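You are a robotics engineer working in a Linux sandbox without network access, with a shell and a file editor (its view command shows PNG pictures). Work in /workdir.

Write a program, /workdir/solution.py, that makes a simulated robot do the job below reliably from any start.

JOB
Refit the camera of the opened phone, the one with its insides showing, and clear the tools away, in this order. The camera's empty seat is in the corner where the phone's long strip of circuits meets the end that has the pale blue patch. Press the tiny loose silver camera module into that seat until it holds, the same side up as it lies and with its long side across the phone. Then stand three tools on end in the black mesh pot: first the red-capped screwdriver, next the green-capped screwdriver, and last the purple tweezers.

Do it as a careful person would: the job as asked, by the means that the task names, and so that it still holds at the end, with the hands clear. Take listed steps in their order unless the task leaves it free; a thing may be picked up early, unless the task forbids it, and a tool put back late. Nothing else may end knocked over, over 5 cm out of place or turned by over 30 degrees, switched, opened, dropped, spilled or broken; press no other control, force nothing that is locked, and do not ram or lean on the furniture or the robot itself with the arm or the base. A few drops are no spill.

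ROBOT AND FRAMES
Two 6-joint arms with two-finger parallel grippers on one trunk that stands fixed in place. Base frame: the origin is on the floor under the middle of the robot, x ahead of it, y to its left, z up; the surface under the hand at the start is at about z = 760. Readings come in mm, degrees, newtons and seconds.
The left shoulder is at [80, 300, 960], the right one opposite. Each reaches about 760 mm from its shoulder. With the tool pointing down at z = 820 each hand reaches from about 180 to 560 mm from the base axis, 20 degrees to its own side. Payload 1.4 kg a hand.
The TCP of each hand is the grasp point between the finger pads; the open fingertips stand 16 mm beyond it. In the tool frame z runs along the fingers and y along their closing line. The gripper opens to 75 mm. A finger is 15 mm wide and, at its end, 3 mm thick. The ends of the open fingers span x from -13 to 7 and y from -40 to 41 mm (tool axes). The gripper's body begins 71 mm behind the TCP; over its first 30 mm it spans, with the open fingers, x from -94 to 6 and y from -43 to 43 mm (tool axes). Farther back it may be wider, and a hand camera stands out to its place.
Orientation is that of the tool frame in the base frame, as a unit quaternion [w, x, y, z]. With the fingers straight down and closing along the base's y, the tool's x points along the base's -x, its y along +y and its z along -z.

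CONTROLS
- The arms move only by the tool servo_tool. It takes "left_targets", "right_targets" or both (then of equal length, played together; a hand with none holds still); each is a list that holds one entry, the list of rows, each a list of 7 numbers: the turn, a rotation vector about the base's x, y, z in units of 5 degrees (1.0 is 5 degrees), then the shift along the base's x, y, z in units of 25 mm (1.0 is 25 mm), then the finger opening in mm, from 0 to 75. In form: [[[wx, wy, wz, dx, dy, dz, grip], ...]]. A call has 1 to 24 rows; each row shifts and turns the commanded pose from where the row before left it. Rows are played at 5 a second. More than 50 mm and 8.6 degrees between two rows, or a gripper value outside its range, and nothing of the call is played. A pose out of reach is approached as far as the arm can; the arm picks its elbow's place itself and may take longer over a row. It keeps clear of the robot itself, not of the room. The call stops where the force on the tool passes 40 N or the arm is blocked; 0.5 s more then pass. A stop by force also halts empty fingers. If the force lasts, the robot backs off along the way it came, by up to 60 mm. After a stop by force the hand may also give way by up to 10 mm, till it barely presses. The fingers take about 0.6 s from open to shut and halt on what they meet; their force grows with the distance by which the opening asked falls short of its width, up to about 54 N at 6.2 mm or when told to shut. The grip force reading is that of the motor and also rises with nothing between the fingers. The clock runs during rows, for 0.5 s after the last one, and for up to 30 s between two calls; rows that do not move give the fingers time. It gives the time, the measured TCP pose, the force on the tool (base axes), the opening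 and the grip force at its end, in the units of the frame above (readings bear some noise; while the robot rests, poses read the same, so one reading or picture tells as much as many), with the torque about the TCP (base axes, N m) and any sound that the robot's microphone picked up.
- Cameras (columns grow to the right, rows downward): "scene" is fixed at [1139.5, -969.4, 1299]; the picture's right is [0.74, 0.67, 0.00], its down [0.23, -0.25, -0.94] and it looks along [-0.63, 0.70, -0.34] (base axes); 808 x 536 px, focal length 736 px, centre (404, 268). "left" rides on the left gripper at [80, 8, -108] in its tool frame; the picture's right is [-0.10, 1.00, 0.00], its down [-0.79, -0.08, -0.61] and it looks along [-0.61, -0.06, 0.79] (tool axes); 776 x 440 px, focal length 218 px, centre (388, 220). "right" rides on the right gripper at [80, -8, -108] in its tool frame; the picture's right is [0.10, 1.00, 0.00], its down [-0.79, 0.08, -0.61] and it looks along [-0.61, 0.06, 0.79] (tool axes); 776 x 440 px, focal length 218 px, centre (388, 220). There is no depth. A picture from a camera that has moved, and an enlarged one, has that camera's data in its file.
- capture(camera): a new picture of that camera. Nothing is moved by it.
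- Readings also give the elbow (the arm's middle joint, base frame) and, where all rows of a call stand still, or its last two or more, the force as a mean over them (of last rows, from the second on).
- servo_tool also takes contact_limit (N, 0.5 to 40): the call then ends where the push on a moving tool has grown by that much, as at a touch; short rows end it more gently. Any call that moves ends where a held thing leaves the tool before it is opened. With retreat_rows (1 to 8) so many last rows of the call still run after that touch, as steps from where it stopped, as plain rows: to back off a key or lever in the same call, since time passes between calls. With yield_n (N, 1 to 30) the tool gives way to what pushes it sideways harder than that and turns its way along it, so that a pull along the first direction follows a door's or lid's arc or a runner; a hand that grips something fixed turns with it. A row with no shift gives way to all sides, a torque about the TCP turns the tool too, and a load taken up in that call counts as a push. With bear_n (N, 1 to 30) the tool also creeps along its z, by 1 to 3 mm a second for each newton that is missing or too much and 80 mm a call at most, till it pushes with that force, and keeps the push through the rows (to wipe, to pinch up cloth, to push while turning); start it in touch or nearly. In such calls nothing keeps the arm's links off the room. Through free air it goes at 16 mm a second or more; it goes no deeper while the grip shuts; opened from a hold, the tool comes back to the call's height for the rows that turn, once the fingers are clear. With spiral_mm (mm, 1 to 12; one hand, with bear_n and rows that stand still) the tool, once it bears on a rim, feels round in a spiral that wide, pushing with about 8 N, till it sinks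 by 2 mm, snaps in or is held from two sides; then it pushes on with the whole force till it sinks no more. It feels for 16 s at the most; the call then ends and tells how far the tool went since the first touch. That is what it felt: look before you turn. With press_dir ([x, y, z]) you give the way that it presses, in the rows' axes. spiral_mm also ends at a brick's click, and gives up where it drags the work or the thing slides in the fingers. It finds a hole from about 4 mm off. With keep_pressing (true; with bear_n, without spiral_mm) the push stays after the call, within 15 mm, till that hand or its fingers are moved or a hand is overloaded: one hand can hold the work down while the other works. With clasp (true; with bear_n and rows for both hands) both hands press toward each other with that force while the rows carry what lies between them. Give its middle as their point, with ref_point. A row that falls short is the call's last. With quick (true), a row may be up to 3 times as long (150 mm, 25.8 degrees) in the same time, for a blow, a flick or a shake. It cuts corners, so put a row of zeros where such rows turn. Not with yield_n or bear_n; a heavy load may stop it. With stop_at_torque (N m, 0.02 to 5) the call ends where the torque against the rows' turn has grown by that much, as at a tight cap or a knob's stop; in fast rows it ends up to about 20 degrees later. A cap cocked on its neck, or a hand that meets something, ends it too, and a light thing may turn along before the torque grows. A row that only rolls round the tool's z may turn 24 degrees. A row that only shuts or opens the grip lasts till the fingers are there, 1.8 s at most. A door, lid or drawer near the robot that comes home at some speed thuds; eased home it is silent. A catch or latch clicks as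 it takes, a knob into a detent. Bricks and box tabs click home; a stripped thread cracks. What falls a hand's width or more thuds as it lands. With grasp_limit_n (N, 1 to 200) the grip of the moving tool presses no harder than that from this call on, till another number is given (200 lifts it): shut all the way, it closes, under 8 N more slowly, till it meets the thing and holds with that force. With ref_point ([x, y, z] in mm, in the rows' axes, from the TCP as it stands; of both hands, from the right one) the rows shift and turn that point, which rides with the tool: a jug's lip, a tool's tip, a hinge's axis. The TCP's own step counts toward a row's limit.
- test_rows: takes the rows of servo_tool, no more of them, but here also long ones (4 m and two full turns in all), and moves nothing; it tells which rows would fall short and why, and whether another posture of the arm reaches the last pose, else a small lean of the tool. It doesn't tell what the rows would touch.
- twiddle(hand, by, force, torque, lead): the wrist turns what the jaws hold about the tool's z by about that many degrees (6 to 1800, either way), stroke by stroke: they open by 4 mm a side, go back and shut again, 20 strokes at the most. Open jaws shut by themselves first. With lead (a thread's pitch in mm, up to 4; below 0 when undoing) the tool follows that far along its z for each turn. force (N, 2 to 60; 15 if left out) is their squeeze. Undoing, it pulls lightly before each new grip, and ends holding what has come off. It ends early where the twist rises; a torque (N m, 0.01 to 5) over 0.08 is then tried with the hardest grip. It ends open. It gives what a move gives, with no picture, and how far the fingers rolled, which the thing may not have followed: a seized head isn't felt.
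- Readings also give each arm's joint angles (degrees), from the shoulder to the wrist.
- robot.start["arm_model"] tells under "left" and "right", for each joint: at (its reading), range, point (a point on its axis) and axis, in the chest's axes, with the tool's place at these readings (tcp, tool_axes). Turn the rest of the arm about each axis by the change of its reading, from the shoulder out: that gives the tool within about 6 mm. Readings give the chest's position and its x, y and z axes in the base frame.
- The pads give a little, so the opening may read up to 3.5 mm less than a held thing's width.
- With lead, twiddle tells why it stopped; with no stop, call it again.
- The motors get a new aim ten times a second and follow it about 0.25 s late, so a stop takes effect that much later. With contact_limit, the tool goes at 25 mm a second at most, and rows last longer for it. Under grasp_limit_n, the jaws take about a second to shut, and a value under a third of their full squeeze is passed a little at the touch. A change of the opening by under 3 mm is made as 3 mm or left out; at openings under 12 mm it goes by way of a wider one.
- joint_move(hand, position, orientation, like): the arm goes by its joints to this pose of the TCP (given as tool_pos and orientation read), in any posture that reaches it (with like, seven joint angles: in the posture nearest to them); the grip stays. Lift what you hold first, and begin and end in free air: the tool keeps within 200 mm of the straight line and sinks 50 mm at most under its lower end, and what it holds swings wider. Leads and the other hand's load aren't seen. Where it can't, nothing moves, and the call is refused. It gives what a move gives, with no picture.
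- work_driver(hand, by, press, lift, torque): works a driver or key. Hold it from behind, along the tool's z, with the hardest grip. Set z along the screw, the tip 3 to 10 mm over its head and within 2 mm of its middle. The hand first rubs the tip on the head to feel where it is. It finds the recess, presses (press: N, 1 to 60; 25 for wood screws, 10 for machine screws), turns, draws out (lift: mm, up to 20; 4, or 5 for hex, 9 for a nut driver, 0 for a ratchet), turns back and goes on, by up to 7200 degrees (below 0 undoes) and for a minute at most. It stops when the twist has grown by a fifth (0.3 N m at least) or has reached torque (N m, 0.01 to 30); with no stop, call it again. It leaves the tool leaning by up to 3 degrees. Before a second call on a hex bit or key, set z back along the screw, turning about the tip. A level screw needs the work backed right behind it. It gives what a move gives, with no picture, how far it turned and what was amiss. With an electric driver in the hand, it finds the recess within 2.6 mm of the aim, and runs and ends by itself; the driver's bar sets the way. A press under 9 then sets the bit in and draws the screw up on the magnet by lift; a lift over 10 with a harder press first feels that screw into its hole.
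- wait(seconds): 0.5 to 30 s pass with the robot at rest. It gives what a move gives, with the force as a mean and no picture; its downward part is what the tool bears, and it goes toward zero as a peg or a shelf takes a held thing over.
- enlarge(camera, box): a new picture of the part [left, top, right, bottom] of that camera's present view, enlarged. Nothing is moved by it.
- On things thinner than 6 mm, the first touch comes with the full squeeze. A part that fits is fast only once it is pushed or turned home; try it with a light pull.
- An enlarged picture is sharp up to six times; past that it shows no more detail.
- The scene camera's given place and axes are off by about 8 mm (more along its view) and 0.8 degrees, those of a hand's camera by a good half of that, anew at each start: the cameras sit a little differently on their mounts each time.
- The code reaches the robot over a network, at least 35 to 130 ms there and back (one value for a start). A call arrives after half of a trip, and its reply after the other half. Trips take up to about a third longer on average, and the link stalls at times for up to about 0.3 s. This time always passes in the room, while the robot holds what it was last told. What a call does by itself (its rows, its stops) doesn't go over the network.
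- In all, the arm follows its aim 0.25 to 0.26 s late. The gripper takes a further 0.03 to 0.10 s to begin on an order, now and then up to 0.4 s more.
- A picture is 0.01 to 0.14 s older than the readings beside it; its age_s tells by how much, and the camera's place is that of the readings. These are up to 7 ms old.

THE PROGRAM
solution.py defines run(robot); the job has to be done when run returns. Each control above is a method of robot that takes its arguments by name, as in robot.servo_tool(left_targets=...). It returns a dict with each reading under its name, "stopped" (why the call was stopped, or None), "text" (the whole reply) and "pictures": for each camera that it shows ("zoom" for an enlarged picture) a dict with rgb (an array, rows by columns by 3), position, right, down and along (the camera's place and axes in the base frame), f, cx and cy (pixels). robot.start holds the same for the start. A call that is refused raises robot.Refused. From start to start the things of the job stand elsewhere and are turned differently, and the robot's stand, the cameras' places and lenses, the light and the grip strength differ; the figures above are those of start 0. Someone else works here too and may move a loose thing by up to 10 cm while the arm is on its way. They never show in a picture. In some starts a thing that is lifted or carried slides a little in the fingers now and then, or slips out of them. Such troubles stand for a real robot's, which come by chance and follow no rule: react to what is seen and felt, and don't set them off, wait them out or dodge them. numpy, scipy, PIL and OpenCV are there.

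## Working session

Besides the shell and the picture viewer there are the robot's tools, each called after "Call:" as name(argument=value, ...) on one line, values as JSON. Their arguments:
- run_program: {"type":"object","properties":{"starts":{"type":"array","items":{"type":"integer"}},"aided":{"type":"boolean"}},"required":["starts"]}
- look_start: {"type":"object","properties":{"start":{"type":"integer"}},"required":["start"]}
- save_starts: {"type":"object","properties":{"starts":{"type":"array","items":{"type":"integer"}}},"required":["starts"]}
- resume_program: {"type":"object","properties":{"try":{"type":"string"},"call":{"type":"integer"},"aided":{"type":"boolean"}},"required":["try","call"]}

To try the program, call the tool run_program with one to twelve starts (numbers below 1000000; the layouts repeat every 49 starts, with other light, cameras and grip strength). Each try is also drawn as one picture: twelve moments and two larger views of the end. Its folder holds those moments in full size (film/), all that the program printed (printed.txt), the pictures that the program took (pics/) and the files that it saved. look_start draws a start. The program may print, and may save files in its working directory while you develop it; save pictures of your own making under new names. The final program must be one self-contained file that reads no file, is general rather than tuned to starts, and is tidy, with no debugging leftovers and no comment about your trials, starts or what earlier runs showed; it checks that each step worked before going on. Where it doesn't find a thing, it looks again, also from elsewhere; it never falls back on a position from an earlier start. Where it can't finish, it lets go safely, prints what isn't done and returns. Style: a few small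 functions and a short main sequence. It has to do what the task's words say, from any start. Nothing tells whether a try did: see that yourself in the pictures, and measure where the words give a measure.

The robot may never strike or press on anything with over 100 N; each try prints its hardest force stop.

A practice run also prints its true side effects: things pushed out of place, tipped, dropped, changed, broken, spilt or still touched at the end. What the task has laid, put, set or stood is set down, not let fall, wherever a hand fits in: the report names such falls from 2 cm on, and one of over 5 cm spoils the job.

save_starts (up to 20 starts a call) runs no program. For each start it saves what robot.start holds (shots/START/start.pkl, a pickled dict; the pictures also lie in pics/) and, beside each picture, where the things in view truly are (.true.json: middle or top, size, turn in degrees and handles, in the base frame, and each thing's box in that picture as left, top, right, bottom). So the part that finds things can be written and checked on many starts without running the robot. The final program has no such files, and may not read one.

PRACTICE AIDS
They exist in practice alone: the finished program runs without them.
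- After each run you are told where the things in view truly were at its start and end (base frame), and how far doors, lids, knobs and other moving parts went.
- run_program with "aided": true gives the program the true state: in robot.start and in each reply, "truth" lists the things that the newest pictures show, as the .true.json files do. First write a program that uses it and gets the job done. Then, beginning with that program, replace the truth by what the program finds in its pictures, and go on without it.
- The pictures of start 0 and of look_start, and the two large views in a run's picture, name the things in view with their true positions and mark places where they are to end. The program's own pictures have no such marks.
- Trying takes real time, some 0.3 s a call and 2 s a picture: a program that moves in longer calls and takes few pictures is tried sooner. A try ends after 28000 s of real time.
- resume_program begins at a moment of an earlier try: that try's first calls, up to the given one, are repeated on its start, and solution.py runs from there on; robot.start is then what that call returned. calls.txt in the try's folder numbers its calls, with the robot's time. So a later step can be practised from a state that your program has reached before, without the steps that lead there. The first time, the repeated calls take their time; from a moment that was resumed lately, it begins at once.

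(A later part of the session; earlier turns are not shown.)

View /workdir/tmp/a.png

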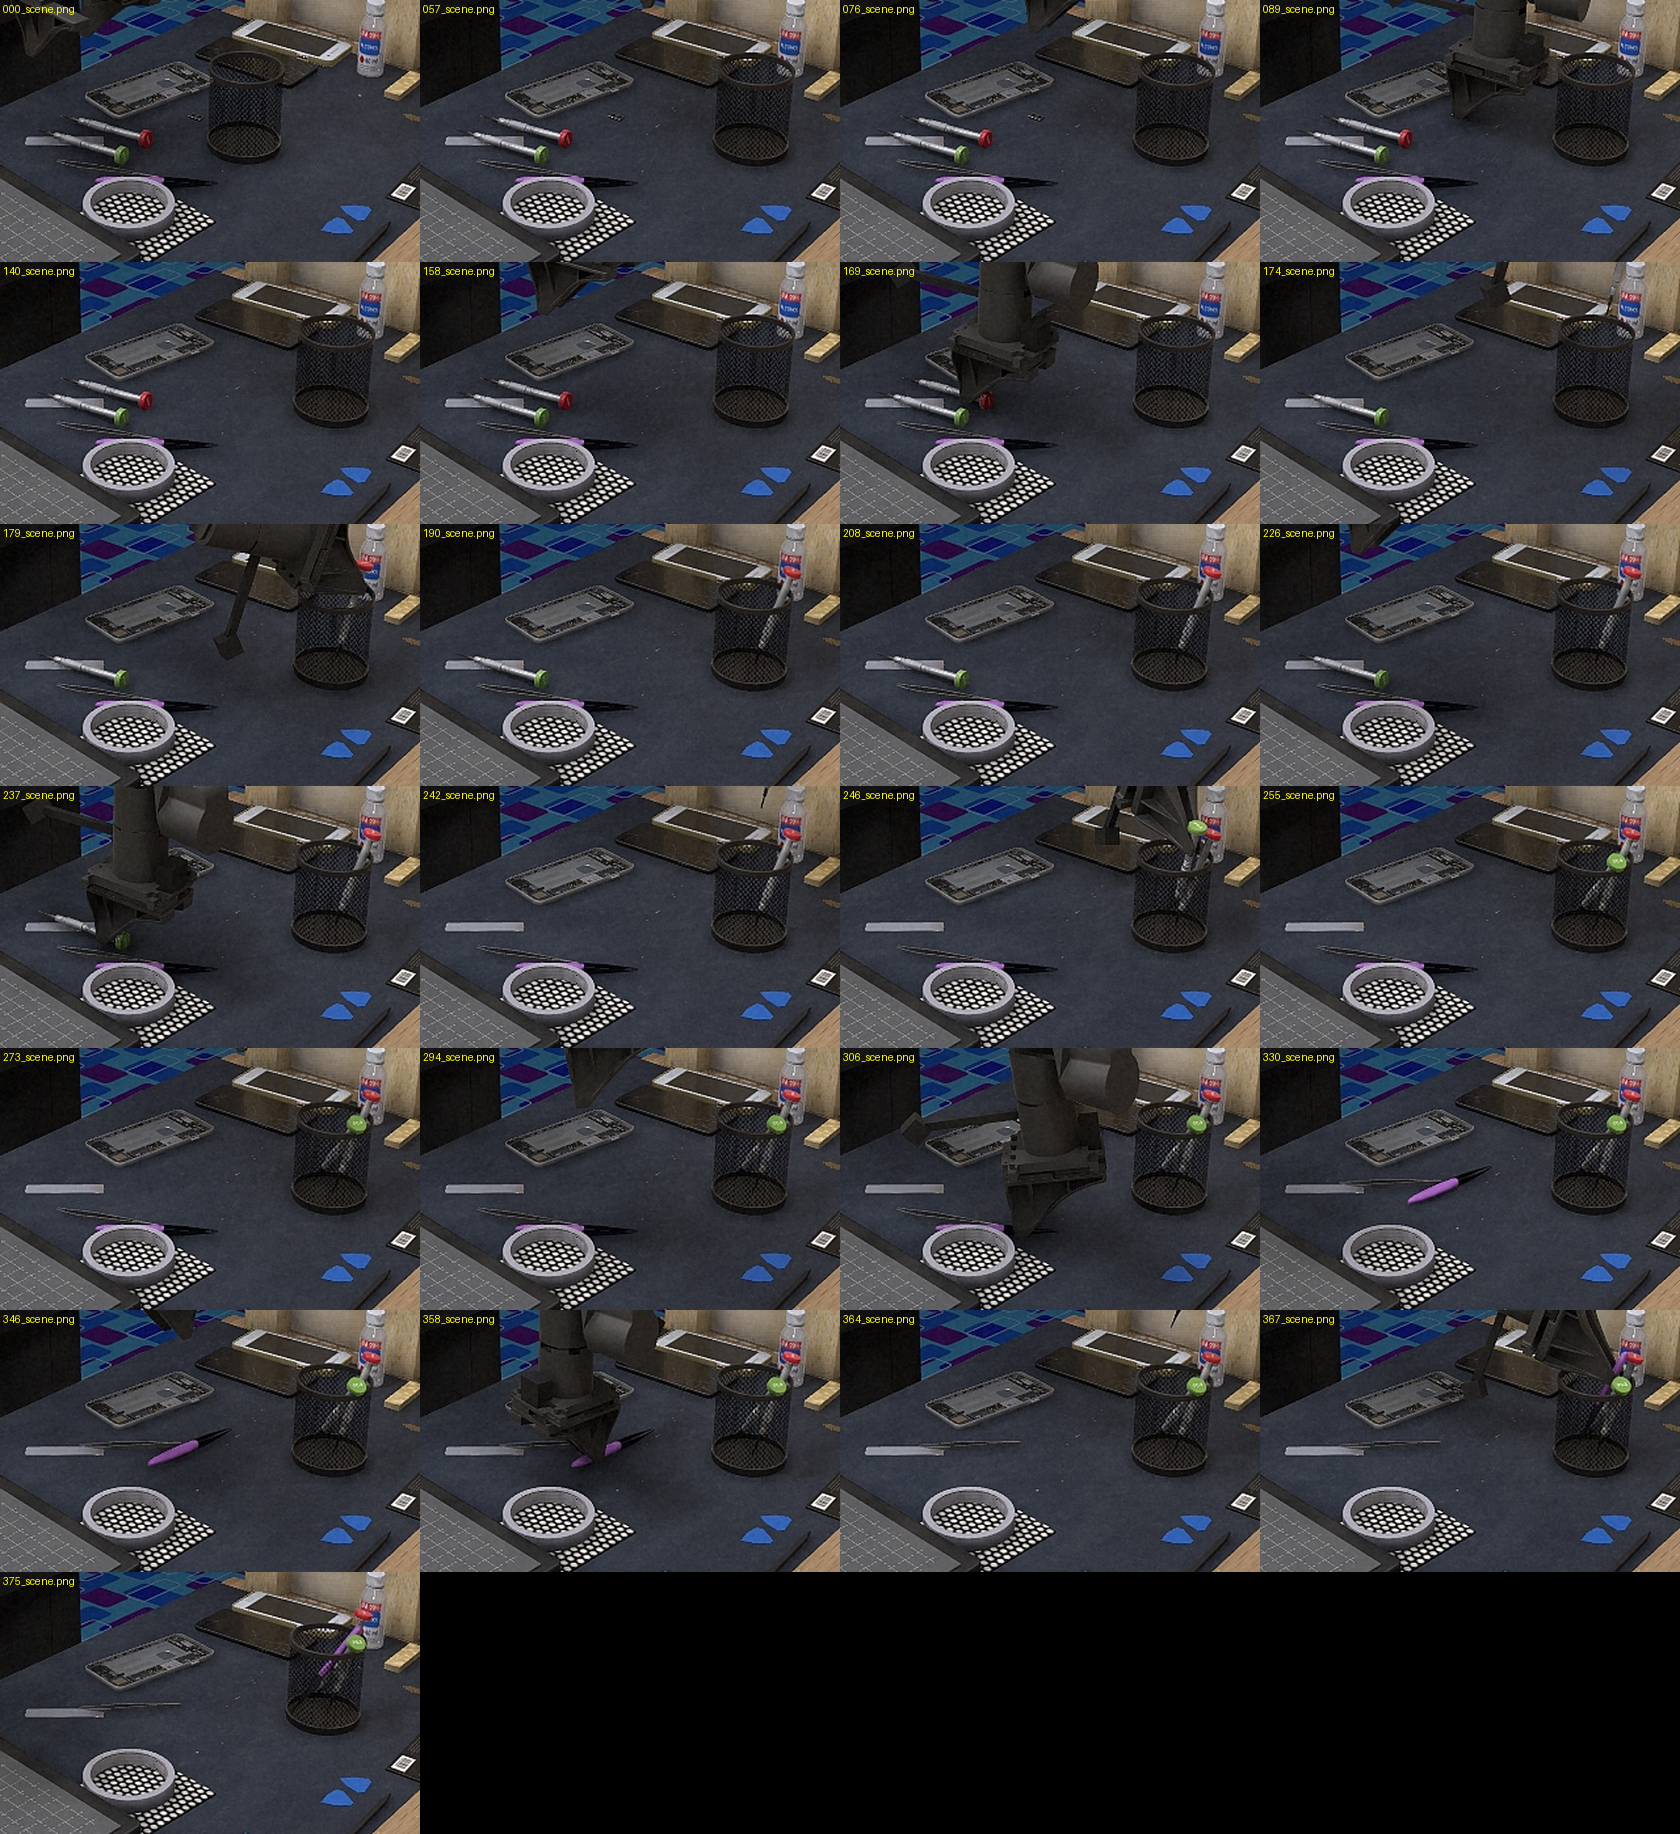

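```bash
cd /workdir; wc -l src/*.py solution.py; cat src/f_job.py
```

```text
   123 src/a_geometry.py
   219 src/b_arm.py
    88 src/c_calibrate.py
   140 src/d_find.py
    40 src/dev.py
   305 src/e_bench.py
   314 src/f_job.py
  1154 solution.py
  2383 total
# ---------------------------------------------------------------- taking and laying

def sight(arm, thing, place, hand):
    """The thing's exact pose, seen from just above `hand`, a pose in its frame."""
    arm.settle(place @ hand @ STAND_OFF, 3.0, 4)
    if thing.small:
        return confirm(arm.look(place[:3, 3], 5), LENSES if thing is MODULE else thing, place, 0.6)
    return confirm(arm.look(place[:3, 3], 1.4), thing, place, 0.45)


def pick(bench, place, grip):
    """Shut the fingers on the thing with their tips on the bench."""
    arm, thing = bench.arm, grip.thing
    arm.set_grip(grip.opening)
    bench.travel(bench.raised(place @ grip.tool @ STAND_OFF))
    bench.check_pot()
    with suppress(Unseen if thing.small else ()):
        place = sight(arm, thing, place, grip.tool)
    higher = arm.touch(place @ grip.tool)[2]
    if higher > 10:
        raise Failed(f"a finger landed on something beside the {thing.name}")
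    bench.hold, bench.taken_at = grip._replace(tool=shifted(grip.tool, max(higher, 0) * UP)), place
    t0 = arm.tool()  #D
    arm.nudge(5 * UP)
    arm.set_grip(0, grasp_limit_n=5 if thing.small else 40)
    log("shut", arm.tool()[:3, 3] - t0[:3, 3], arm.opening)  #D
    if not arm.holding() or arm.opening > grip.width + 3:
        let_go(arm, 12, 25)
        raise Failed(f"the fingers missed the {thing.name}")
    bench.check_pot()


def let_go(arm, by, back):
    """Open the fingers a little and draw them back along their length."""
    arm.set_grip(arm.opening + by)
    arm.settle(arm.tool() @ pose([0, 0, -back]), 4.0, 4)


def lay(bench, spot):
    """Set what the hand holds down on the bench."""
    tool = spot @ bench.hold.tool
    bench.carry(tool)
    bench.arm.touch(tool)
    let_go(bench.arm, 10, 25)


def put_down(bench):
    """Lay what the hand still holds on a bare spot near where it was taken, or else back in its place."""
    if bench.pot_moved():
        bench.look_over()
    thing, spot = bench.hold.thing, bench.taken_at
    onward = partial(regrip_cost, bench, [(grip, spot) for grip in grips_of(thing)])
    with suppress(Failed):
        _, spot = plan_laying(bench, thing, spot, [(0, bench.hold)], onward)
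    lay(bench, spot)


def take(bench, thing, place, goals, flat=True):
    """Take the thing for one of the goals and return that goal; None if it was only laid ready for a better grip."""
    bench.mark(thing, place)
    grip, goal, direct = plan(bench, thing, place, goals, flat)
    log("grip", fmt(grip.tool), grip[2:-1], "goal", fmt(goal), direct)  #D
    pick(bench, place, grip)
    return goal if direct else lay(bench, goal)


# ---------------------------------------------------------------- the camera module

def seek(bench, view, face, centre):
    """The pose and score of what looks most like this face of the module, on whatever it may lie."""
    found, score = locate([view], face, centre, 70)
    ground = (bench.height_at(level_grid(found[:3, 3], (7, 4), 1.0, yaw_of(found))) % CLUTTER).mean()
    log("seek module", face is BACK, fmt(found), score, ground)  #D
    return locate([view], face, np.r_[found[:2, 3], TABLE + ground + face.height], 6)[0], score


def find_module(bench, phone):
    """The side of the module that is up (MODULE or BACK), its pose, and whether it lies flat on the bare mat."""
    module, score = locate(bench.views, MODULE)
    log("find module", fmt(module), score)  #D
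    if score > MODULE.least and bench.height_at(module[:3, 3], 8) % CLUTTER == 0:
        return MODULE, module, True
    spots, backs = (phone @ SEAT_IN_PHONE, bench.arm.stopped_at, module, phone, bench.taken_at), []
    for spot in (spot for spot in spots if spot is not None):
        centre = np.r_[spot[:2, 3], TABLE + 5]
        bench.travel(bench.raised(pose(centre, pointing(bearing_of(spot) + bench.chance.uniform(-60, 60)))))
        view = bench.arm.look(centre, 3)
        dump([view], "seek")  #D
        module, score = seek(bench, view, LENSES, centre)
        if score > LENSES.least:
            return MODULE, module, False
        backs.append(seek(bench, view, BACK, centre))
    module, score = max(backs, key=lambda back: back[1])
    if score < BACK.least:
        raise Failed("the camera module is not to be seen")
    return BACK, module, False


def turn_over(bench, module):
    """Lay a module that has fallen on its face on a bare spot; tip it onto its edge there, and on till it lies flat."""
    bench.mark(BACK, module)
    arm, first = bench.arm, first_grips(bench, BACK, module, False)
    grip, spot = plan_laying(bench, BACK, module, first, partial(tipping_cost, bench))
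    log("turn over", fmt(grip.tool), grip[2:-1], "at", fmt(spot))  #D
    pick(bench, module, grip)
    lay(bench, spot)
    for _ in range(4):
        pick(bench, spot, TIPPING)
        spot = bench.taken_at
        for tool in (arm.tool(), spot @ TIPPED):
            arm.settle(shifted(tool, 18 * UP), 4.0, 3)
        arm.touch(spot @ TIPPED)
        let_go(arm, 10, 25)
        view = arm.look(spot[:3, 3], 4)
        dump([view], "tipped")  #D
        log("tipped", [locate([view], face, spot[:3, 3], 12)[1] for face in (LENSES, BACK)])  #D
        if any(locate([view], face, spot[:3, 3], 12)[1] > 0.66 for face in (LENSES, BACK)):
            return


def lies_in(module, seat):
    """Whether the module lies in the seat's narrow bay, where it can be slid home but not taken."""
    off = np.linalg.inv(seat) @ module
    log("module in seat", fmt(off))  #D
    return -5.5 < off[0, 3] < 7.5 and -4.5 < off[1, 3] < 3 and abs(off[1, 0]) < 0.3


def module_in(arm, seat):
    """Where the module lies; it has to be in the seat."""
    module = confirm(arm.look(seat[:3, 3], 5), LENSES, shifted(seat, MODULE.height * UP), 0.6)
    if not lies_in(module, seat):
        raise Failed("the camera module has missed its seat")
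    return module


def drop_in_seat(bench, goal):
    """Line the module up with the seat, both seen in one picture, let it go just over it and return the seat."""
    arm, over_seat = bench.arm, UP * (goal[2, 3] - TABLE - SEAT.height)
    beside = bench.raised(goal @ bench.hold.tool @ BESIDE, TABLE + 15)
    bench.carry(beside)
    arm.settle(beside, 2.5, 4)
    view = arm.look(goal[:3, 3], 4)
    seat = confirm(view, SEAT, shifted(goal, -over_seat), 0.6, 6.0)
    module = confirm(view, LENSES, arm.tool() @ np.linalg.inv(bench.hold.tool), 0.6)
    tool = shifted(seat, over_seat) @ np.linalg.inv(module) @ arm.tool()
    arm.settle(shifted(tool, 6 * UP), 1.5, 4)
    arm.settle(tool, 0.5, 20)
    log("drop miss", (arm.tool() - tool)[:3, 3], "dir", tool[:2, 0])  #D
    let_go(arm, 6, 36)
    return seat


def hand_across(bench, place, opening):
    """The hand, in the frame of a place in the bay, with its tips on that place and closing along the phone."""
    choice = cheapest(bench, [(hand_cost(bench, place, grip._replace(opening=opening)) + abs(grip.pitch), grip)
                              for grip in grips_of(MODULE) if grip.width == 10])
    if not choice:
        raise Failed("the hand has no room at the camera's seat")
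    bench.arm.set_grip(opening)
    return shifted(choice[1].tool, MODULE.height * UP)


def push_off_ledge(bench, module, seat):
    """Push a module that may rest on the circuit board's edge into the bay, with one finger outside the end wall."""
    along, across, _ = apply(np.linalg.inv(seat), module[:3, 3])
    if across < -1:
        place = seat @ pose([along, 3, 1.5])
        tool = place @ hand_across(bench, place, 30)
        bench.travel(tool @ STAND_OFF)
        bench.arm.touch(tool)
        bench.arm.nudge(5 * UP)
        bench.arm.set_grip(15)
        log("nipped", bench.arm.opening, (bench.arm.tool() - tool)[:3, 3])  #D
        let_go(bench.arm, 10, 25)


def steer(arm, module, seat):
    """Drag and turn the module under the fingertips, in small steps, until it lies over the seat or snaps in."""
    seat = seat @ pose([0, 0, 0], turn("z", 0 if seat[:3, 0] @ module[:3, 0] > 0 else 180))
    goal = seat @ np.linalg.inv(module) @ arm.tool()
    for _ in range(12):
        miss, spin = (goal - arm.tool())[:2, 3], yaw_of(goal @ np.linalg.inv(arm.tool()))
        log("   steer", miss, spin)  #D
        if "snap" in arm.heard or (np.linalg.norm(miss) < 1.5 and abs(spin) < 2):
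            return
        arm.bear(1, 3, miss / max(4.0, 1.2 * np.linalg.norm(miss)), np.clip(spin / 3, -2, 2))


def press(bench, module, seat):
    """Press the module home with the shut fingertips."""
    arm, hand = bench.arm, hand_across(bench, module, 0)
    log("press", fmt(module @ hand))  #D
    bench.travel(module @ hand @ STAND_OFF)
    module = sight(arm, MODULE, module, hand)
    if np.linalg.norm(arm.touch(module @ hand)[:2]) > 3.5:
        raise Failed("the fingertips came down beside the camera module")
    for force in (10, 18, 30):
        arm.bear(force, 10)
        if arm.tool()[2, 3] < (module @ hand)[2, 3] - 15:
            raise Failed("the phone has given way under the fingertips")
        if "snap" in arm.heard and force > 10:
            break
    arm.bear(1, 12)
    snapped = "snap" in arm.heard
    steer(arm, module, seat)
    arm.settle(module @ hand @ STAND_OFF, 4.0, 5)
    if not snapped:
        raise Failed("the camera module has not snapped in")
    confirm(arm.look(module[:3, 3], 5), LENSES, module, 0.6)


def refit_camera(bench):
    """True once the module has snapped into its seat; False if it was only turned over or laid ready."""
    bench.look_over()
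    phone = bench.find(PHONE)
    bench.mark(PHONE, phone)
    (side, module, flat), seat = find_module(bench, phone), phone @ SEAT_IN_PHONE
    if side is BACK:
        turn_over(bench, module)
        return False
    if not lies_in(module, seat):
        goal = take(bench, MODULE, module, [(0, seat @ pose(9 * UP, turn("z", spin))) for spin in (0, 180)], flat)
        if goal is None:
            return False
        seat = drop_in_seat(bench, goal)
        module = module_in(bench.arm, seat)
    elif "snap" not in bench.arm.heard:
        push_off_ledge(bench, module, seat)
    press(bench, module, seat)
    return True


# ---------------------------------------------------------------- the tools

def places_in_pot(bench, lean):
    """(cost, pose) of a tool just over the pot's floor, tip down, leaning away from the hand and best to that side."""
    return [(abs(side - lean) / 5 + (height + inward) / 3,
             pose([*bench.pot[:2, 3], POT_FLOOR + height], turn("z", bearing_of(bench.pot) + side + 180))
             @ pose([inward, 0, 0], turn("y", 90 - tilt)) @ pose([-63, 0, 0]))
            for side, tilt, height, inward in product(range(-40, 41, 20), (16, 20, 26), (8, 14), (8, 15))]


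def lower_into_pot(bench, goal):
    """Let the held tool down into the pot, a little to the side where it catches on something, and let go."""
    arm, tool, bench.potted = bench.arm, goal @ bench.hold.tool, bench.hold.thing
    bench.travel(bench.raised(tool))
    arm.settle(bench.raised(tool), 3.0, 3)
    bench.check_pot()
    bench.level = POT_FLOOR + 145
    for aside in (0, 6, -6):
        with suppress(Stopped):
            for height in (25, 0):
                arm.settle(shifted(tool, height * UP + aside * tool[:3, 1]), 2.5, 2, contact_limit=10)
                log("lowered", height, arm.tool()[:3, 3] - tool[:3, 3], arm.opening, odd(arm.reply))  #D
        log("inserted", aside, arm.tool()[:3, 3] - tool[:3, 3], arm.opening, odd(arm.reply))  #D
        if not arm.holding():
            raise Failed("the tool has slipped from the fingers")
        bench.check_pot()
        if arm.tool()[2, 3] < tool[2, 3] + 8:
            return let_go(arm, 14, 35)
    raise Failed("the tool does not go into the pot")


def stand_in_pot(bench, thing, lean):
    """True once the tool was brought to the pot and is seen standing in it; until then, make one move toward that."""
    bench.look_over()
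    if thing is bench.potted and thing in bench.standing:
        return True
    goal = take(bench, thing, bench.find(thing), places_in_pot(bench, lean))
    if goal is not None:
        lower_into_pot(bench, goal)
    return False


# ---------------------------------------------------------------- the job

def learn_arm(bench):
    views = survey(bench.arm)
    calibrate(bench.arm, views)
    dump(views, "survey")  #D
    return True


def withdraw(bench):
    bench.travel(bench.raised(pose([380, -300, 950], pointing())))
    return True


def keep_trying(bench, step, *details):
    """Repeat the step, each time with an empty hand, until it reports that it is done."""
    for _ in range(14):
        try:
            if bench.arm.holding():
                put_down(bench)
            if step(bench, *details):
                return True
        except (Failed, bench.arm.robot.Refused) as trouble:
            print(f"Trying again: {trouble}")
            log("TROUBLE", trouble, odd(bench.arm.reply), fmt(bench.arm.tool()), bench.arm.opening)  #D
    return False


def run(robot):
    bench = Bench(Arm(robot))
    start_log(bench.arm)  #D
    todo = [("calibrate the arm", learn_arm),
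            ("refit the camera", refit_camera),
            ("stand the red-capped screwdriver in the pot", stand_in_pot, RED, 40),
            ("stand the green-capped screwdriver in the pot", stand_in_pot, GREEN, -40),
            ("stand the purple tweezers in the pot", stand_in_pot, TWEEZERS, 0)]
    while todo and keep_trying(bench, *todo[0][1:]):
        todo.pop(0)
    keep_trying(bench, withdraw)
    print("Not done: " + "; ".join(step[0] for step in todo) if todo else "The job is done.")
```

```bash
cd /workdir; cat src/e_bench.py
```

```text
# ---------------------------------------------------------------- the bench and the room on it

POT_FLOOR, POT_RIM, WALL, CLUTTER = 767.0, 858.0, 35.0, 22.0
POT_WALL = np.array([[*turn("z", angle)[:2, 0] * 39, z]
                     for angle in range(0, 360, 8) for z in np.linspace(POT_FLOOR, POT_RIM, 12)])
OVERVIEW = [(350, -370, 935, -10, 0), (350, -160, 935, 20, 0), (430, -260, 935, 0, 10),
            (530, -370, 945, -10, 25), (530, -170, 945, 15, 25)]
# What the log of red, green and blue must exceed the mat's by, in each of two mixes, to count as a tool's colour.
COLOURS = {RED: [(1.7, -1.7, 0), (1.4, 0, -1.4)], GREEN: [(-9, 9, 0), (0, 2.5, -2.5)],
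           TWEEZERS: [(3.5, -3.5, 0), (0, -4.5, 4.5)]}


@cache
def hand_faces(opening):
    return [ConvexHull(part).equations for part in hand_parts(opening)]


def gap(tool, opening, points):
    """The least distance between the hand and the points."""
    near = apply(np.linalg.inv(tool), points)
    return min((near @ faces[:, :3].T + faces[:, 3]).max(1).min() for faces in hand_faces(opening))


def clutter_in(views):
    """A map of the bench in 2 mm cells: 0 where the mat is bare, else 1."""
    seen = mosaic(views, bench_grid(2.0, 2.0))
    cues = [cue(seen, 2) for cue in (lightness, redness, warmth)]
    light, red, warm = (cue - np.nanmedian(cue[40:-40, 50:-50]) for cue in cues)
    edges = cv2.morphologyEx(np.nan_to_num(light), cv2.MORPH_GRADIENT, np.ones((3, 3))) > 0.25
    return cv2.medianBlur(np.uint8(~((np.hypot(red, warm) < 0.11) & (light < 0.55)) | edges), 5)


def tools_in(views, pot):
    """The tools whose colour all views show at one spot about the pot's rim, each with that spot."""
    spots = np.array([level_grid([*pot[:2, 3], z], 54, 2.0) for z in range(848, 892, 2)])
    seen = np.log(np.array([[view.sample(layer) for layer in spots] for view in views]) + 12.0)
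    seen -= np.nanmedian(np.log(mosaic(views, bench_grid(2.0, 8.0)) + 12.0), axis=(0, 1))
    shown, found = np.isfinite(seen[..., 0]).sum(0), {}
    for thing, mixes in COLOURS.items():
        coloured = maximum_filter((seen @ np.transpose(mixes)).min(-1) > 1, (1, 3, 3, 3)).sum(0)
        there = spots[(coloured >= 2) & (coloured > 0.7 * shown)]
        log("   in pot", thing.name, len(there), there.mean(0) if len(there) else "")  #D
        if len(there) > 50:
            found[thing] = np.median(there, axis=0)
    return found


class Bench:
    """What the latest pictures tell of the bench, and ways of the hand over it."""

    def __init__(self, arm):
        self.arm, self.views, self.heights, self.pot, self.standing = arm, [], None, None, {}
        self.pot_foot, self.level, self.hold, self.taken_at = None, POT_RIM + 15, None, None
        self.chance, self.potted = np.random.default_rng(0), None

    def look_over(self):
        """Take new pictures of the whole bench, each time from slightly different places."""
        self.views, scene = [], None
        for x, y, z, yaw, pitch in OVERVIEW[::self.chance.choice([1, -1])]:
            dx, dy, spin = self.chance.uniform(-20, 20, 3)
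            self.travel(self.raised(pose([x + dx, y + dy, z], pointing(yaw + spin, pitch))))
            self.views.append(self.arm.look())
            scene = scene or SceneView(self.arm)
        dump(self.views, "over")  #D
        self.heights, self.pot = np.float32(CLUTTER * clutter_in(self.views)), self.find(POT)
        self.standing, self.pot_foot = tools_in(self.views, self.pot), self.foot_of_pot(scene, 8.0)
        log("foot seen", np.isfinite(self.pot_foot).mean())  #D

    def find(self, thing):
        place, score = locate(self.views, thing)
        log("find", thing.name, fmt(place), score)  #D
        if score < thing.least:
            raise Failed(f"the {thing.name} is not to be seen")
        return place

    def foot_of_pot(self, scene, margin):
        """The warmth of colour that the fixed camera shows where the pot was found."""
        dump([scene], "scene")  #D
        return cv2.GaussianBlur(warmth(scene.sample(level_grid(self.pot[:3, 3], 66, 2.0), margin), 2), (9, 9), 2)

    def pot_moved(self):
        """Whether the blue mat now shows where the pot stood."""
        bared = (self.pot_foot - self.foot_of_pot(SceneView(self.arm), 0.0) > 0.1).sum()
        log("pot bared", bared)  #D
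        return bared > 350

    def check_pot(self):
        if self.pot_moved():
            raise Failed("the pot has been moved")

    def mark(self, thing, place):
        """Put the relief of a thing that was found on the map of heights."""
        x, y, _ = np.moveaxis(apply(np.linalg.inv(place), bench_grid(2.0, 2.0)), -1, 0)
        unmarked = self.heights % CLUTTER == 0
        for x0, x1, y0, y1, height in thing.relief:
            self.heights[unmarked & (x0 < x) & (x < x1) & (y0 < y) & (y < y1)] = height

    def height_at(self, points, within=0):
        """How high things may stand over the mat at these points, or within that distance of them."""
        heights = cv2.dilate(self.heights, cv2.getStructuringElement(cv2.MORPH_ELLIPSE, (within + 1, within + 1)))
        cells = np.round((points[..., :2] - bench_grid(2.0, 2.0)[0, 0, :2]) / 2).astype(int)
        cells = cells.clip(0, np.array(heights.shape) - 1)
        return heights[cells[..., 0], cells[..., 1]]

    def room_beside(self, tool, opening):
        """How far the hand stays from the pot and the wall."""
        to_wall = WALL - apply(tool, np.vstack(hand_parts(opening)))[:, 1].max()
        return min(to_wall, gap(tool, opening, POT_WALL + [*self.pot[:2, 3], 0]))

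    def room(self, tool, opening):
        """How far the hand stays from the pot, the wall and the low things on the bench; negative out of reach."""
        if not self.arm.reaches(tool, 8.0):
            return -99.0
        over_bench = apply(tool, np.vstack(hand_parts(opening)[2:]))[:, 2].min() - TABLE
        return min(self.room_beside(tool, opening), over_bench - 16)

    def load(self):
        """Points of the held thing's underside, in the tool frame."""
        underside = level_grid(-self.hold.thing.height * UP, np.subtract(self.hold.thing.half, 4), 8.0)
        return apply(np.linalg.inv(self.hold.tool), underside.reshape(-1, 3))

    def raised(self, tool, level=None):
        """The pose lifted until the hand and its load are over that level, and drawn in as far as the arm needs."""
        points = np.vstack(hand_parts(0) + ([self.load()] if self.arm.holding() else []))
        tool = shifted(tool, UP * max(0.0, (level or self.level) - apply(tool, points)[:, 2].min()))
        outward = turn("z", bearing_of(tool))[:, 0]
        drawn_in = (shifted(tool, by * outward) for by in sorted(range(-120, 120, 5), key=abs))
        return next((drawn for drawn in drawn_in if self.arm.reaches(drawn)), tool)

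    def travel(self, goal):
        """Up, across and down, high over all things."""
        for stop in (self.raised(self.arm.tool()), self.raised(goal), goal):
            self.arm.settle(stop, 7.0, 3)

    def routes(self, start, goal):
        """Curved ways between two poses; first those that are short and lead most over bare mat."""
        share = np.linspace(0, 1, 25)[:, None]
        bends = self.chance.normal(0, 1, (2, 1500, 1, 3)) * np.linspace(0, 110, 1500)[:, None, None] * [1, 1, 0]
        bends = 3 * share * (1 - share) * bends
        curves = (1 - share) * (start[:3, 3] + bends[0]) + share * (goal[:3, 3] + bends[1])
        lengths = np.linalg.norm(np.diff(curves, axis=1), axis=2)
        costs = (lengths * (1 + 3 * np.sqrt(self.height_at(curves[:, 1:], 10)))).sum(1)
        spin = spin_between(start, goal)
        for curve in curves[np.argsort(costs)[np.unique(np.geomspace(1, 700, 30).astype(int)) - 1]]:
            for turned in np.clip([1.3 * share, 3 * share, 3 * share - 2], 0, 1)[..., 0]:
                yield [pose(spot, turn("z", (part - 1) * spin) @ goal[:3, :3]) for spot, part in zip(curve, turned)]

    def lifts_for(self, route):
        """How far each pose of the route must rise for the hand and its load to clear all things; may be infinite."""
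        load = self.load()
        swept = np.array([apply(tool, load) for tool in route])
        if np.linalg.norm(swept[..., :2] - self.pot[:2, 3], axis=-1).min() < 44:
            return np.full(len(route), np.inf)
        lifts = (TABLE + self.height_at(swept, 10) + 3 - swept[..., 2]).max(1).clip(0)
        for index, tool in enumerate(route):
            lifts[index] = next((lift for lift in np.arange(lifts[index], 60, 12)
                                 if self.room(shifted(tool, lift * UP), round(self.arm.opening)) > 5), np.inf)
            if np.isinf(lifts[index]):
                break
        return maximum_filter(lifts, 5)

    def carry(self, goal):
        """Bring the load over the goal as close to the bench as the things on it allow, so that it can't fall far."""
        up, over = (self.raised(tool, TABLE + 15) for tool in (self.arm.tool(), goal))
        least, best = np.inf, None
        for rank, route in enumerate(self.routes(up, over)):
            if rank < least and rank + (lifts := self.lifts_for(route)).sum() / 2 < least:
                least, best = rank + lifts.sum() / 2, [shifted(tool, lift * UP) for tool, lift in zip(route, lifts)]
        if best is None:
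            log("carry high")  #D
            return self.travel(self.raised(goal))
        log("carry", least, fmt(goal), "lifts", np.array([b[2, 3] - up[2, 3] for b in best[::2]]).round())  #D
        self.arm.settle(best[0], 1.5, 4)
        self.arm.move(*best[2::2])


# ---------------------------------------------------------------- planning

# A way to take a thing from above: the pose of the tool in the thing's frame, with the fingertips on the bench.
Grip = namedtuple("Grip", "thing tool along pitch width opening cost")
# From a grip to where the camera sees that spot in front of the fingertips: from above, and from close beside it.
STAND_OFF, BESIDE = pose([-4, 0, -30]), pose([-12, 0, -4])


def grips_of(thing, flat=True):
    """All ways to take the thing; a module that doesn't lie flat on the mat is also taken off its middle."""
    if thing.small:
        holds = [(along, spin, 16 if spin % 180 else 10)
                 for along in ((0,) if flat else (0, -6, 6)) for spin in (0, 90, 180, 270)]
    else:
        holds = [(along, spin, 15 if thing is TWEEZERS else 9.5) for along in (-30, -5, 22) for spin in (0, 180)]
    pitches = (-20, -10) * thing.small + (0, 10, 20, 30, 36, 42)
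    grips = []
    for (along, spin, width), pitch in product(holds, pitches):
        tips = turn("z", spin % 180) @ [along, 0, (1.0 if pitch else 0.0) - thing.height]
        tool = pose(tips, pointing(spin, pitch)) @ pose([-min(6, pitch / 5), 0, -16])
        cost = abs(pitch) / 4 + (0 if flat else abs(along) / 2 + (16 - width))
        grips.append(Grip(thing, tool, along, pitch, width, round(width + (12 if flat else 8)), cost))
    return grips


# The module is tipped onto its long edge by taking it with the hand pitched forward and letting go pitched backward.
TIPPING = next(grip for grip in grips_of(BACK) if grip.pitch == 42 and grip.width == 16)
TIPPED = pose([0, -1, 5], pointing(90, -35)) @ pose([-6, 0, -16])


def hand_cost(bench, place, grip, way_in=STAND_OFF):
    """How awkward it is to hold the thing at that place; infinite where the hand can't be."""
    tool = place @ grip.tool
    room = bench.room(tool, grip.opening)
    if room < 6 or bench.room(tool @ way_in, grip.opening) < 7:
        return np.inf
    to_tools = min([gap(tool, grip.opening, [top]) for top in bench.standing.values()], default=99.0)
    stretch, toward_wall = (40 - joints_of(tool)[2]) / 1.5, (tool[1, 3] - 100 * tool[1, 0] + 20) / 10
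    return np.clip([20 - room, 20 - to_tools, stretch, toward_wall], 0, None).sum()


def grip_cost(bench, place, grip):
    """The cost of taking the thing there, which grows where the fingers may land on something beside it."""
    fingers = [(x, side * (grip.opening / 2 + y), 16) for x in range(-12, 8, 3) for y in (0, 3, 6) for side in (-1, 1)]
    ledges = bench.height_at(apply(place @ grip.tool, fingers)) - (place[2, 3] - TABLE - grip.thing.height)
    return hand_cost(bench, place, grip) + grip.cost + 40 * np.clip(ledges / 2 - 0.5, 0, 1).mean()


def cheapest(bench, choices):
    """The choice of (cost, ...) that costs least, with a little chance in it so that a second try differs."""
    possible = [choice for choice in choices if np.isfinite(choice[0])]
    return min(possible, key=lambda choice: choice[0] + bench.chance.uniform(0, 2), default=None)


def bare_spots(bench, thing, place):
    """(cost, pose) in which the thing could lie clear of all else: first those near it and far from the mat's edge."""
    around = level_grid([0, 0, 0], (thing.half[0] + 25, 45), 5.0).reshape(-1, 3)
    under = (np.abs(around[:, :2]) < (thing.half[0] + 8, 18)).all(1)
    edge = bench_grid(2.0, 2.0)[np.argmax((bench.heights[:, 70:-70] > 0).mean(1) < 0.6), 0, 0]
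    spots = [pose([x, y, TABLE + thing.height], turn("z", yaw) @ place[:3, :3])
             for x, y, yaw in product(range(280, 621, 15), range(-420, -79, 15), range(0, 360, 20))]
    costs = [np.linalg.norm(spot[:3] - place[:3], axis=0) @ [1, 0, 0, 0.05] + max(0.0, edge + 110 - spot[0, 3]) / 5
             for spot in spots]
    for index in np.argsort(costs):
        heights = bench.height_at(apply(spots[index], around))
        if heights[under].max() <= 1:
            yield costs[index] + 40 * heights.clip(0, 1).mean(), spots[index]


def turning_cost(grip, place, goal):
    """The cost of the hand's turn on a low carry, during which its body sweeps far over the bench."""
    return (spin_between(place @ grip.tool, goal @ grip.tool) / 45) ** 2 if grip.thing.small else 0.0


def regrip_cost(bench, onward, spot):
    """The cost of going on from the spot with the best of the onward (grip, goal)."""
    return min(hand_cost(bench, spot, grip) + grip.cost + turning_cost(grip, spot, goal) for grip, goal in onward)


def tipping_cost(bench, spot):
    """The cost of tipping the module over at the spot, which brings the hand's body down close to the bench."""
    under_body = bench.height_at(apply(spot, level_grid([0, 72, 0], (48, 72), 4.0)))
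    if under_body.max() > 7 or not bench.arm.reaches(spot @ TIPPED, 8.0) or bench.room_beside(spot @ TIPPED, 28) < 15:
        return np.inf
    return hand_cost(bench, spot, TIPPING) + 5 * under_body.mean()


def first_grips(bench, thing, place, flat):
    """(cost, grip) of the best ways to take the thing where it lies."""
    first = [(cost + bench.chance.uniform(0, 2 if flat else 8), grip) for grip in grips_of(thing, flat)
             if np.isfinite(cost := grip_cost(bench, place, grip))]
    return sorted(first, key=lambda choice: choice[0])[:30]


def plan_laying(bench, thing, place, first, cost_after):
    """One of the first (cost, grip), and a bare spot near the place for which cost_after(spot) is low."""
    choices = []
    for far, spot in bare_spots(bench, thing, place):
        if np.isfinite(later := far + cost_after(spot)):
            choice = cheapest(bench, [(cost + hand_cost(bench, spot, grip) + later, grip, spot)
                                      for cost, grip in first])
            choices += [choice] if choice else []
        if len(choices) == 60:
            break
    if not choices:
        raise Failed(f"the hand has no room to move the {thing.name}")
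    return cheapest(bench, choices)[1:]


def endings(bench, thing, place, goals):
    """(cost, grip, goal) for each grip in which the hand fits at one of the goals (cost, pose), the best first."""
    way_in, most_pitch = (BESIDE, 10) if thing.small else (STAND_OFF, 20)
    ends = [cheapest(bench, [(cost + hand_cost(bench, goal, grip, way_in) + turning_cost(grip, place, goal), grip, goal)
                             for cost, goal in goals]) for grip in grips_of(thing) if grip.pitch <= most_pitch]
    if not any(ends):
        raise Failed(f"the hand can't bring the {thing.name} to its place")
    return sorted(filter(None, ends), key=lambda end: end[0] + end[1].cost)


def plan(bench, thing, place, goals, flat):
    """A grip, one of the goals and True; or, where the grip has to change on the way, a grip, a spot and False."""
    ends = endings(bench, thing, place, goals)
    # A hand that is pitched backward runs out of reach in a wide turn.
    direct = cheapest(bench, [(cost + grip_cost(bench, place, grip), grip, goal) for cost, grip, goal in ends
                              if grip.pitch >= 0 or turning_cost(grip, place, goal) < 7])
    if direct and flat:
        return *direct[1:], True
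    onward = partial(regrip_cost, bench, [end[1:] for end in ends[:4]])
    return *plan_laying(bench, thing, place, first_grips(bench, thing, place, flat), onward), False
```

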